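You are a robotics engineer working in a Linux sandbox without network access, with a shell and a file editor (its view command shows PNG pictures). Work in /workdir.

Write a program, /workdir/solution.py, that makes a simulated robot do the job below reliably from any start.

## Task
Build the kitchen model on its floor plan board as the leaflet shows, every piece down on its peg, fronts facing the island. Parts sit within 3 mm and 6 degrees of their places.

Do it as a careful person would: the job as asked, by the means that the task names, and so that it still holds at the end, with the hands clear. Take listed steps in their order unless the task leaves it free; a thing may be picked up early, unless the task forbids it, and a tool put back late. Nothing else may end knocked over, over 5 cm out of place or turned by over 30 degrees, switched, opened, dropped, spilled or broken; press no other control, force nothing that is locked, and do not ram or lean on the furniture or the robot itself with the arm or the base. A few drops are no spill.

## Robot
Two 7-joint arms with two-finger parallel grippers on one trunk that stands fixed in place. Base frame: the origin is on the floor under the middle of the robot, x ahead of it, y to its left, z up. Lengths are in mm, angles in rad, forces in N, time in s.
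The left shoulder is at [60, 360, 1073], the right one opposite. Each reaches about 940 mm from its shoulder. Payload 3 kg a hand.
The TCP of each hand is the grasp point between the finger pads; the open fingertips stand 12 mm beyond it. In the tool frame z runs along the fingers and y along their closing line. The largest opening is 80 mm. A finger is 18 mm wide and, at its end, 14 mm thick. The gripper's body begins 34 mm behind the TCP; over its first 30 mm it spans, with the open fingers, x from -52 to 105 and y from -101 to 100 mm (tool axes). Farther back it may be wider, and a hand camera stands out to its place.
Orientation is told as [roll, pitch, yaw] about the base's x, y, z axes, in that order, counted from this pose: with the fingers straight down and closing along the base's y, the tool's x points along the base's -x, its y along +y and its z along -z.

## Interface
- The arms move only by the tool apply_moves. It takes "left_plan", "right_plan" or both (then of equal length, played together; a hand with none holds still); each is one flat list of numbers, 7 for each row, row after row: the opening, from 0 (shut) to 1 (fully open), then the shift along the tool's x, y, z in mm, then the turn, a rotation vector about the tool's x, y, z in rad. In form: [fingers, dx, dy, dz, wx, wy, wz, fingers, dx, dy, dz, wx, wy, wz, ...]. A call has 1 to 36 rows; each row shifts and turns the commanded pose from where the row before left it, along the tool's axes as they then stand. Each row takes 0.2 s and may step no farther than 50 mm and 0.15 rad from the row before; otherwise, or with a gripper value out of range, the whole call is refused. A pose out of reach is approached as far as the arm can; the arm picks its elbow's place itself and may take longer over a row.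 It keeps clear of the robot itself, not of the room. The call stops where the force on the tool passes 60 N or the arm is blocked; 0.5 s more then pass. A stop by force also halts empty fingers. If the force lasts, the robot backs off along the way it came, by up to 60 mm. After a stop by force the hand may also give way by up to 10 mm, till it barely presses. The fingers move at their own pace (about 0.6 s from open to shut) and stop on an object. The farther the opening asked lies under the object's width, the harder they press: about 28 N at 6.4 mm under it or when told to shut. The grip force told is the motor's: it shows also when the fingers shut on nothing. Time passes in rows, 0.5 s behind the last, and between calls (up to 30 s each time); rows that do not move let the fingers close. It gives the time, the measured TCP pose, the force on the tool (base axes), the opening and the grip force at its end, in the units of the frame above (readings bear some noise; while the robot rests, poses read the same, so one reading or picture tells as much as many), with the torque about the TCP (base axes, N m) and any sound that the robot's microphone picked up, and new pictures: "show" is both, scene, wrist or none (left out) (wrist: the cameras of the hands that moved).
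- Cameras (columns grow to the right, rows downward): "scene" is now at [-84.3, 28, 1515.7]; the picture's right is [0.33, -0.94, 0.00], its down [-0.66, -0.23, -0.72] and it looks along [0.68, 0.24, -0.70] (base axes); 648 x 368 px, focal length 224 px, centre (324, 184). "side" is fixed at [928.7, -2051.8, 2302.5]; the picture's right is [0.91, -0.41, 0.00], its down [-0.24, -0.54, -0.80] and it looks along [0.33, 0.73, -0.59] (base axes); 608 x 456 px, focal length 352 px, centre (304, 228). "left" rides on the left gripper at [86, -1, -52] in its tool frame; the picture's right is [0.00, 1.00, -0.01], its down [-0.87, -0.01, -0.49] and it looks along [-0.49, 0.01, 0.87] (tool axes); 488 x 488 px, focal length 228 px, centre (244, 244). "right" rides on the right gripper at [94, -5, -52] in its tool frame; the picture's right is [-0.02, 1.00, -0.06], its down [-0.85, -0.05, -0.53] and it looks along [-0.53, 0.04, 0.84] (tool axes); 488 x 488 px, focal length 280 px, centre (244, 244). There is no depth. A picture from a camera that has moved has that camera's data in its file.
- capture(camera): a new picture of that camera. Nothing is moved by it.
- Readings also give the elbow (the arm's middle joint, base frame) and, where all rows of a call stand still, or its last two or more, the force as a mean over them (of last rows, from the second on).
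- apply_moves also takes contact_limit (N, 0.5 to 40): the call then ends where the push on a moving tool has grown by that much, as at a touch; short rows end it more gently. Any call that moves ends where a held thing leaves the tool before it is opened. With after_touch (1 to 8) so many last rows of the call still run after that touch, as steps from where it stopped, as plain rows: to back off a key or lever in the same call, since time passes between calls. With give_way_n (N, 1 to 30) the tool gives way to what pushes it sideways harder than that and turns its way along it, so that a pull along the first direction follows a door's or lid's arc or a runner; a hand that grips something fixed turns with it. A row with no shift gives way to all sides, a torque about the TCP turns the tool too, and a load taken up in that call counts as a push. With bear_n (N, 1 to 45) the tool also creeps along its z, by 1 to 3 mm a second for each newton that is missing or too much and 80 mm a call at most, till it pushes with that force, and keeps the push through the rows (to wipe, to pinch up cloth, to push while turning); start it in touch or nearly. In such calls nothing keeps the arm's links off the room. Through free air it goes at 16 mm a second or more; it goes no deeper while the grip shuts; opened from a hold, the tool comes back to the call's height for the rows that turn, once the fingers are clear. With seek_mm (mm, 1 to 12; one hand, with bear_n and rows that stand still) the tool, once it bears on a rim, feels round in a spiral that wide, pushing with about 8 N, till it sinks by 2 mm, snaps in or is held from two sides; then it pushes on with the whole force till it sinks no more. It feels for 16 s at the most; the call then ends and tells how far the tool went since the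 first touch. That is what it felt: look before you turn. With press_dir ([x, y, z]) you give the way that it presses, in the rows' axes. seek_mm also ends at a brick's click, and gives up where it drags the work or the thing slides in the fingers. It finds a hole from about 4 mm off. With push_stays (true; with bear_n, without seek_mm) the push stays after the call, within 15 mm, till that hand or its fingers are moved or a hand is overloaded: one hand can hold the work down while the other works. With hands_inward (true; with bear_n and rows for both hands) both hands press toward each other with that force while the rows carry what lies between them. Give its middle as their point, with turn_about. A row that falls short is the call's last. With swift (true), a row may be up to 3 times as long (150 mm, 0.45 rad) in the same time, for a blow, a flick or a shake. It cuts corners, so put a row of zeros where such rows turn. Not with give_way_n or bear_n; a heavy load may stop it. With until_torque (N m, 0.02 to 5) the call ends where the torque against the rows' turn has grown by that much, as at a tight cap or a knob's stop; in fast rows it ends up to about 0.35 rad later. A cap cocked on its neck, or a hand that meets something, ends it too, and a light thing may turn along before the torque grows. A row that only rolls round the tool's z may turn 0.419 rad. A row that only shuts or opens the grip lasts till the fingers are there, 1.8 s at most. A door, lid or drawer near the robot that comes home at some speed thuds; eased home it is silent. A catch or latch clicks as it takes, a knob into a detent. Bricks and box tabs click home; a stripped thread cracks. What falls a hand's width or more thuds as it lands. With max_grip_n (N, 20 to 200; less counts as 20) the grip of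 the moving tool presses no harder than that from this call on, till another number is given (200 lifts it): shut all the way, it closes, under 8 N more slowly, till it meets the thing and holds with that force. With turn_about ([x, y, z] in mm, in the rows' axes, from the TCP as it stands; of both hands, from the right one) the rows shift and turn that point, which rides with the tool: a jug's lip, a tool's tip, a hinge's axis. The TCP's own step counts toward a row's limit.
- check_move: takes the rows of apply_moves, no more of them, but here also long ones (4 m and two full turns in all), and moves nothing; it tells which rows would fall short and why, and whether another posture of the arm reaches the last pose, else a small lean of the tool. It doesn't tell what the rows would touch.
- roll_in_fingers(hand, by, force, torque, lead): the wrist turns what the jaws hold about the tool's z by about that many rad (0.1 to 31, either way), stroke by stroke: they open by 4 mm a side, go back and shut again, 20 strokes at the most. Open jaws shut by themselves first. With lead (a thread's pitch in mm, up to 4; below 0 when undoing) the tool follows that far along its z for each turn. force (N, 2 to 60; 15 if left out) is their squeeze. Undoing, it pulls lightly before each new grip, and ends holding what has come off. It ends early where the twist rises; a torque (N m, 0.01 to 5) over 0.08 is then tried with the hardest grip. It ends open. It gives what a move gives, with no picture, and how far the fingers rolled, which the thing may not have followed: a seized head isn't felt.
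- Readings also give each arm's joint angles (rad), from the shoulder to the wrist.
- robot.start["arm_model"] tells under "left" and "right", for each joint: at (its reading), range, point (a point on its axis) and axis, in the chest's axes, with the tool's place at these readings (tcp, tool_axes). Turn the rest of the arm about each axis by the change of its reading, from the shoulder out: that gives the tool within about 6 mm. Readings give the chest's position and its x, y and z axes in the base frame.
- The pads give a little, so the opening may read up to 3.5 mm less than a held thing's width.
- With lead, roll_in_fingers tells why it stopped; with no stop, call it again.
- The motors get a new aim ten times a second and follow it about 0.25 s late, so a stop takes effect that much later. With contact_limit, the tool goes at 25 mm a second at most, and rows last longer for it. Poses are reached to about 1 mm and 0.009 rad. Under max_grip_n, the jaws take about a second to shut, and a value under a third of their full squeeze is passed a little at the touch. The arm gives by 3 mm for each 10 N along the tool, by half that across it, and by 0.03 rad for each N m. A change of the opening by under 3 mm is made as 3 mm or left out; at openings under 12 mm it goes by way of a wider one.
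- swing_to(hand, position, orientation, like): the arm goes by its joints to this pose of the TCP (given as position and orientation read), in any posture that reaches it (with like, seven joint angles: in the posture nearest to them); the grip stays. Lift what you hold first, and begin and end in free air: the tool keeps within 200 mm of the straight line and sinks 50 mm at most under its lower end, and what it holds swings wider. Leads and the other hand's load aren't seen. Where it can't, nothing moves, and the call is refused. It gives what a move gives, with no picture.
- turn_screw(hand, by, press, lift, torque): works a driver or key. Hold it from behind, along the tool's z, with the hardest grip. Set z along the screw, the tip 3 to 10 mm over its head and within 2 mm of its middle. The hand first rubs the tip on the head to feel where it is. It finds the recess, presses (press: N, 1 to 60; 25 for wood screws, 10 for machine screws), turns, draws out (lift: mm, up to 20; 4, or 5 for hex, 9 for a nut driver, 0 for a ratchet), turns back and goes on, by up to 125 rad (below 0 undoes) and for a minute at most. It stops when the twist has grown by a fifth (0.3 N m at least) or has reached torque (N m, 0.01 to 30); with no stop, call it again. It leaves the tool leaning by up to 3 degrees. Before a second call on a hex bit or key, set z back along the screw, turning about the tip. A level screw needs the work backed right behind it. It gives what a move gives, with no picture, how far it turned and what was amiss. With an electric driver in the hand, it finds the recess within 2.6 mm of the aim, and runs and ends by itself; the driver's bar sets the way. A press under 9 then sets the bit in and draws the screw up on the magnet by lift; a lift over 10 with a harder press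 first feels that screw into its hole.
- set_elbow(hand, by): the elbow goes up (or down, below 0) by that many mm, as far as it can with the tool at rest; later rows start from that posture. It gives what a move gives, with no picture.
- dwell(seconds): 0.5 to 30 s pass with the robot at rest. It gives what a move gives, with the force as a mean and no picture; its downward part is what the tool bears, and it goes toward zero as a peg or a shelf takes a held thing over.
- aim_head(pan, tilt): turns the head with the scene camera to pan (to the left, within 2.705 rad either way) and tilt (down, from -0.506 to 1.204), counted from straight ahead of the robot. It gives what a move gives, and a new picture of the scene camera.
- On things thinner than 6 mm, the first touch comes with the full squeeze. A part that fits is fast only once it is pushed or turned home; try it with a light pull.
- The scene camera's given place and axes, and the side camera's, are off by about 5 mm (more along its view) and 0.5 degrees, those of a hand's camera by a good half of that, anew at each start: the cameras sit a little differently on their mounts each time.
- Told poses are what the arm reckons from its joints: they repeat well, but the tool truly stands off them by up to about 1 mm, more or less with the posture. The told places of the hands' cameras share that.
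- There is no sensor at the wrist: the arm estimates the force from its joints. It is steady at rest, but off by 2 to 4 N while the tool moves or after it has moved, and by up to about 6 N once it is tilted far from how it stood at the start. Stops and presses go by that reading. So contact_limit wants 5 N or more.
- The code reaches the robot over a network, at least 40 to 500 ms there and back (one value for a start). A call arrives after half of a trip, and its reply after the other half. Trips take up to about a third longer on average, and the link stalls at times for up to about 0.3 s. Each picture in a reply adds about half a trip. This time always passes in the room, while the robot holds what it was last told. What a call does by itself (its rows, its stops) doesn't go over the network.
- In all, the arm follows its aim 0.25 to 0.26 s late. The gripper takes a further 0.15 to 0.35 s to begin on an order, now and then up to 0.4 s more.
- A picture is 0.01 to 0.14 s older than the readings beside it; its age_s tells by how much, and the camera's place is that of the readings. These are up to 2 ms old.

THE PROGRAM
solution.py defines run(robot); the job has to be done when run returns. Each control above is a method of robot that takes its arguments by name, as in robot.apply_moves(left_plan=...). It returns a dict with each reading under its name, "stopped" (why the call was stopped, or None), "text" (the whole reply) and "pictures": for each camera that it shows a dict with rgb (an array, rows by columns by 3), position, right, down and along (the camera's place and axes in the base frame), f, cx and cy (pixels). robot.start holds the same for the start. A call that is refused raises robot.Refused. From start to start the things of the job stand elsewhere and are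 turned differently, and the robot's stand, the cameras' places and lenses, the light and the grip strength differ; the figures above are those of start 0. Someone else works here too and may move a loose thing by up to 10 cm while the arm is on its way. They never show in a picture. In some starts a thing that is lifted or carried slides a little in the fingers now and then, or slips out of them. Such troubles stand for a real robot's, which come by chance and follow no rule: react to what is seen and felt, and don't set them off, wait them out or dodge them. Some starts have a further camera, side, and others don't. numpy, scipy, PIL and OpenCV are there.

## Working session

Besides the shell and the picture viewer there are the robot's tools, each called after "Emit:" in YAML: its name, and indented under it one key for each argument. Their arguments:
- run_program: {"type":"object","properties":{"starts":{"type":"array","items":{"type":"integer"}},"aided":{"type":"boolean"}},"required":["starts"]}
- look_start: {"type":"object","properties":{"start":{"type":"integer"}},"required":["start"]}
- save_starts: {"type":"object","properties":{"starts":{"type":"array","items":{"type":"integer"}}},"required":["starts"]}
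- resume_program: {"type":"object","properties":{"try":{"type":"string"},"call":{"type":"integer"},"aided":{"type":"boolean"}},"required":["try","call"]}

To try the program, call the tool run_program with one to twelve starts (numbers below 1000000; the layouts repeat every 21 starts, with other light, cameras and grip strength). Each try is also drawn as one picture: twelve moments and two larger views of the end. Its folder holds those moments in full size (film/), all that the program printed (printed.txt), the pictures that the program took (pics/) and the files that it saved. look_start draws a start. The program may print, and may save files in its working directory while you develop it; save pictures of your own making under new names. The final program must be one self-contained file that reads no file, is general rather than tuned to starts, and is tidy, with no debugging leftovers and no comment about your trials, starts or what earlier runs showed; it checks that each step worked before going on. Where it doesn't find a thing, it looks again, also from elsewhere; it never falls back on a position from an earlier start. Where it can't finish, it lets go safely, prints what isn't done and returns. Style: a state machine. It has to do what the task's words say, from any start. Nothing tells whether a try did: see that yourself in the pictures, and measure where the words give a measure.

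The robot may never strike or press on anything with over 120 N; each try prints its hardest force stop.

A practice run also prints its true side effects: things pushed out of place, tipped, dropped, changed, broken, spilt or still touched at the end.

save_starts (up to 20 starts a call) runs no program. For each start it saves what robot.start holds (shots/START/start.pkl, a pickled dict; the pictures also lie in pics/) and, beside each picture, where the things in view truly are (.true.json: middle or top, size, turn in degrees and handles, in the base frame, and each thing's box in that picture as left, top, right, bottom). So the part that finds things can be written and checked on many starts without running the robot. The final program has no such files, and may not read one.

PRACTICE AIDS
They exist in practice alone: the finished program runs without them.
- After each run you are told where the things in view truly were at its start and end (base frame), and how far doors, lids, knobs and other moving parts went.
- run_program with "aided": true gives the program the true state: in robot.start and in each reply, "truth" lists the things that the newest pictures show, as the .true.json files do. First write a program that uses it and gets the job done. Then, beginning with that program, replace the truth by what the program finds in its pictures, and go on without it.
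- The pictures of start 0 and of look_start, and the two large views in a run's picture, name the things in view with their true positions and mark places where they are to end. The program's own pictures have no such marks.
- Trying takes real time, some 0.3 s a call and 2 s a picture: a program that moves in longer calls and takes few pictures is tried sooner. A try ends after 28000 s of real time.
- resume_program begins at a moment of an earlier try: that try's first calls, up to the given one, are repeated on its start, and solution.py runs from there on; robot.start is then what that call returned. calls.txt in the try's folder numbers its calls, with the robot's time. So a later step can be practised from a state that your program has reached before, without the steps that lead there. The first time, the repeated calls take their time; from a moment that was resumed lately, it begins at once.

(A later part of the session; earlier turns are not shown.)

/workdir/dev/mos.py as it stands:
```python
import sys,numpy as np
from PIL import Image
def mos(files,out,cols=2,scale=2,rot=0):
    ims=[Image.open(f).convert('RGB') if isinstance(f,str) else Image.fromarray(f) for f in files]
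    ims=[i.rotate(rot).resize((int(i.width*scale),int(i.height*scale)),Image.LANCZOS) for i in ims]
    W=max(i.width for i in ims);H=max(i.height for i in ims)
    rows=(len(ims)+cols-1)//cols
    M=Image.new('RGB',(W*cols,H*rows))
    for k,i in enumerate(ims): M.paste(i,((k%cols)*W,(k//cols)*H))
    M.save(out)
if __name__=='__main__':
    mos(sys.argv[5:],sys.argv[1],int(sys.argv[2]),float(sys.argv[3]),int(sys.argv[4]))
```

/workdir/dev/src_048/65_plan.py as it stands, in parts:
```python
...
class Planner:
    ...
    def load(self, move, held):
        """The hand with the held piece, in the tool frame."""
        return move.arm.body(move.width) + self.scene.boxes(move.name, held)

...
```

View /tmp/o3.png

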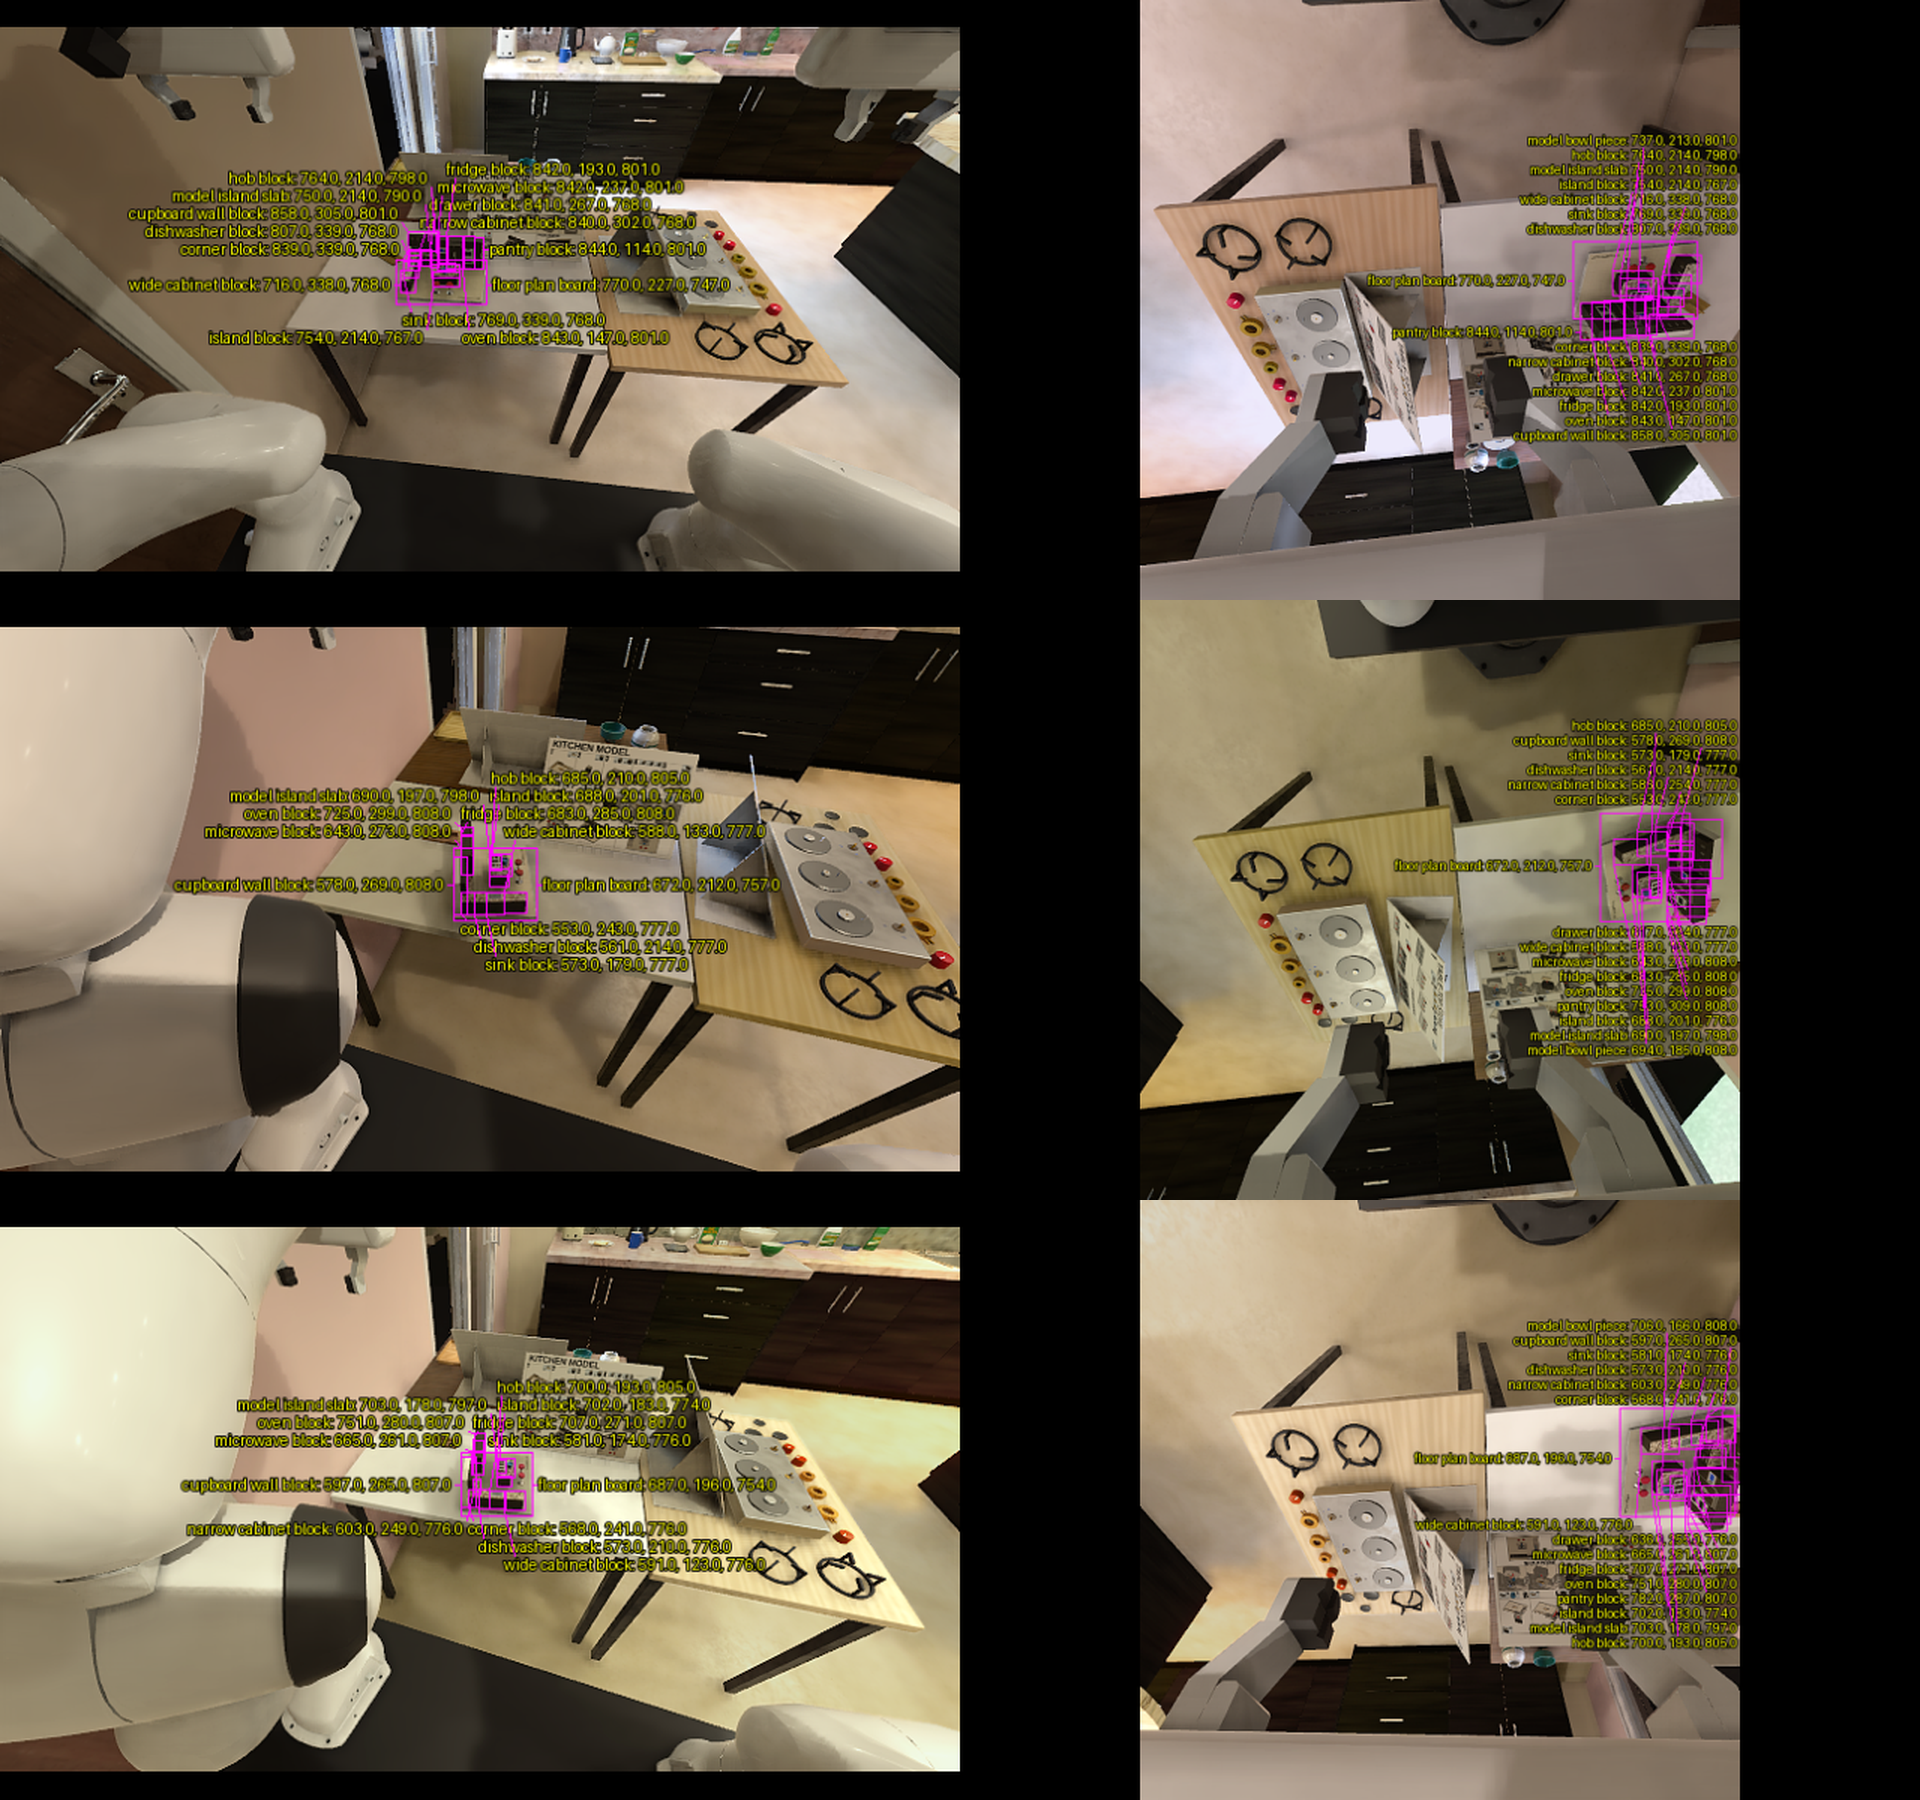

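```bash
cd /workdir/dev; ls ../pics | head -40; ls /tmp/*leaf* ../*leaf* ../data/*.png 2>/dev/null; python3 - <<'E'
import glob,json,os,numpy as np
from mos import mos
fs=[]
for d in sorted(glob.glob('../runs/04[89]_start*'),key=lambda d:int(d.split('start')[1]))[2:]:
    best=[]
    for f in glob.glob(d+'/pics/*_left.json')+glob.glob(d+'/pics/*_right.json'):
        j=json.load(open(f)); a=np.array(j['along']); p=np.array(j['position'])
        if a[0]>.6 and -330<p[1]<0 and abs(a[1])<.4: best.append((a[2]-abs(p[1]+150)/1000+p[0]/1500,f))
    best.sort(); print(d,len(best),best[-1:] )
    if best: fs.append(best[-1][1][:-4]+'png')
mos(fs,'/tmp/o4.png',4,1,180)
E
```

```text
../runs/048_start152 1 [(np.float64(-0.3230333333333333), '../runs/048_start152/pics/733_left.json')]
../runs/048_start153 20 [(np.float64(-0.44933333333333325), '../runs/048_start153/pics/1236_right.json')]
../runs/048_start154 1 [(np.float64(-0.5404), '../runs/048_start154/pics/119_left.json')]
../runs/048_start155 4 [(np.float64(-0.13386666666666663), '../runs/048_start155/pics/828_right.json')]
../runs/049_start156 5 [(np.float64(-0.5563666666666667), '../runs/049_start156/pics/000_right.json')]
../runs/049_start157 6 [(np.float64(-0.447), '../runs/049_start157/pics/575_left.json')]
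../runs/049_start158 3 [(np.float64(-0.6079), '../runs/049_start158/pics/120_left.json')]
../runs/049_start159 2 [(np.float64(-0.49749999999999994), '../runs/049_start159/pics/433_right.json')]
../runs/049_start160 3 [(np.float64(-0.3451666666666667), '../runs/049_start160/pics/771_left.json')]
../runs/049_start161 2 [(np.float64(-0.3530666666666666), '../runs/049_start161/pics/741_left.json')]
```

```bash
cd /workdir/dev; python3 - <<'E'
import numpy as np
N=['corner','narrow','drawers','dish','sink','wide','micro','fridge','oven','pantry','wall','island','slab','hob','bowl']
S=np.array([(-106,68.5),(-70,68.5),(-37,68.5),(-107,38),(-107,.5),(-107,-49.5),(-8,68.5),(34,68.5),(78.5,68.5),(109.5,68.5),(-73,85.5),(12,-15.5),(12,-19),(12,-4.5),(12,-31.7)])
D={152:"770 227 747 839 339 768 840 302 768 841 267 768 807 339 768 769 339 768 716 338 768 842 237 801 842 193 801 843 147 801 844 114 801 858 305 801 754 214 767 750 214 790 764 214 798 737 213 801",
154:"672 212 757 553 243 777 585 254 777 617 264 777 561 214 777 573 179 777 588 133 777 643 273 808 683 285 808 725 299 808 753 309 808 578 269 808 688 201 776 690 197 798 685 210 805 694 185 808",
155:"687 196 754 568 241 776 603 249 776 636 255 776 573 210 776 581 174 776 591 123 776 665 261 807 707 271 807 751 280 807 782 287 807 597 265 807 702 183 774 703 178 797 700 193 805 706 166 808"}
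for s,t in D.items():
    a=np.array(t.split(),float).reshape(-1,3); b,p=a[0],a[1:]
    P=np.vstack([b[:2],p[:11,:2]])@[1,1j]; Q=np.vstack([(0,0),S[:11]])@[1,1j]
    m,o=np.linalg.lstsq(np.c_[Q,np.ones(12)],P,rcond=None)[0]
    r=abs((p[:,:2]@[1,1j]-o)/m-S@[1,1j])*abs(m)
    print(s,'worst %.1f'%r.max(),N[r.argmax()],np.round((p[:,2]-b[2])/abs(m)).astype(int))
E
```

```text
152 worst 1.7 hob [20 20 20 20 20 20 52 52 52 52 52 19 41 49 52]
154 worst 1.2 bowl [20 20 20 20 20 20 52 52 52 52 52 19 42 49 52]
155 worst 1.1 slab [22 22 22 22 22 22 52 52 52 52 52 20 42 50 53]
```

View /tmp/o4.png

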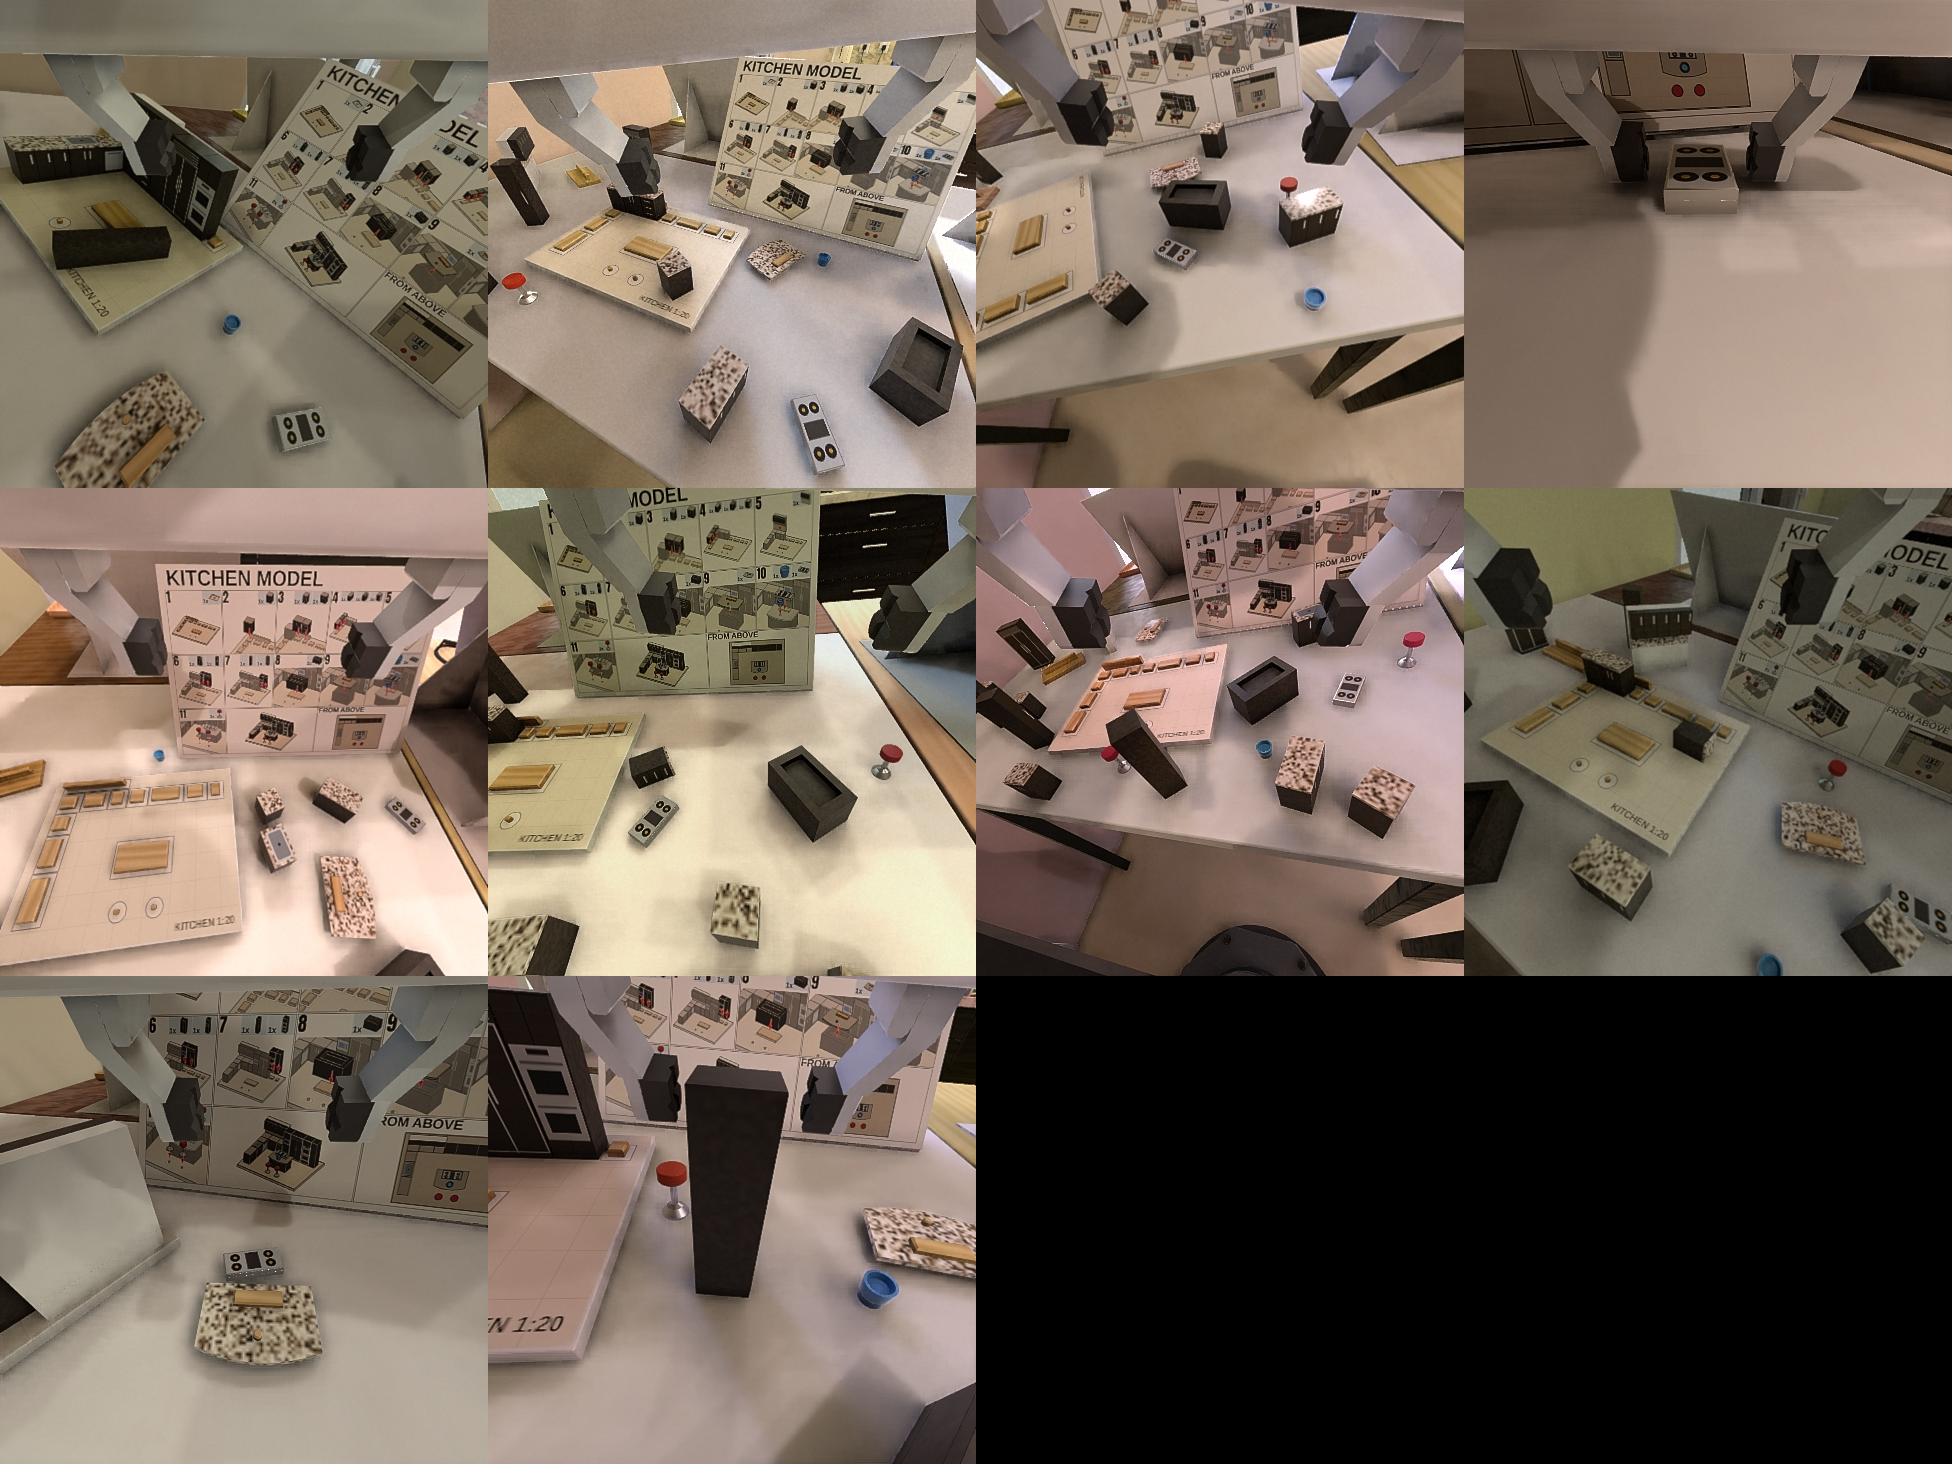

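```bash
cd /workdir; for d in runs/048_start15[2-5] runs/049_start*; do echo "$d slips $(grep -c 'left the tool' $d/printed.txt) same $(cmp -s $d/solution.py solution.py && echo yes || echo NO) | $(grep -v 'left the tool' $d/printed.txt | cut -c1-70 | tr '\n' ';')"; done
```

```text
runs/048_start152 slips 3 same yes | The model is built.;
runs/048_start153 slips 2 same yes | choose: the sink isn't to be seen;choose: the sink isn't to be seen;choose: the sink isn't to be seen;Not on their pegs: sink, wide cabinet, wall, microwave, fridge, oven, ;
runs/048_start154 slips 1 same yes | The model is built.;
runs/048_start155 slips 2 same yes | The model is built.;
runs/049_start156 slips 0 same yes | The model is built.;
runs/049_start157 slips 5 same yes | grasp: the slab isn't at the fingers;The model is built.;
runs/049_start158 slips 0 same yes | grasp: the drawers isn't at the fingers;The model is built.;
runs/049_start159 slips 4 same yes | The model is built.;
runs/049_start160 slips 1 same yes | The model is built.;
runs/049_start161 slips 1 same yes | The model is built.;
```

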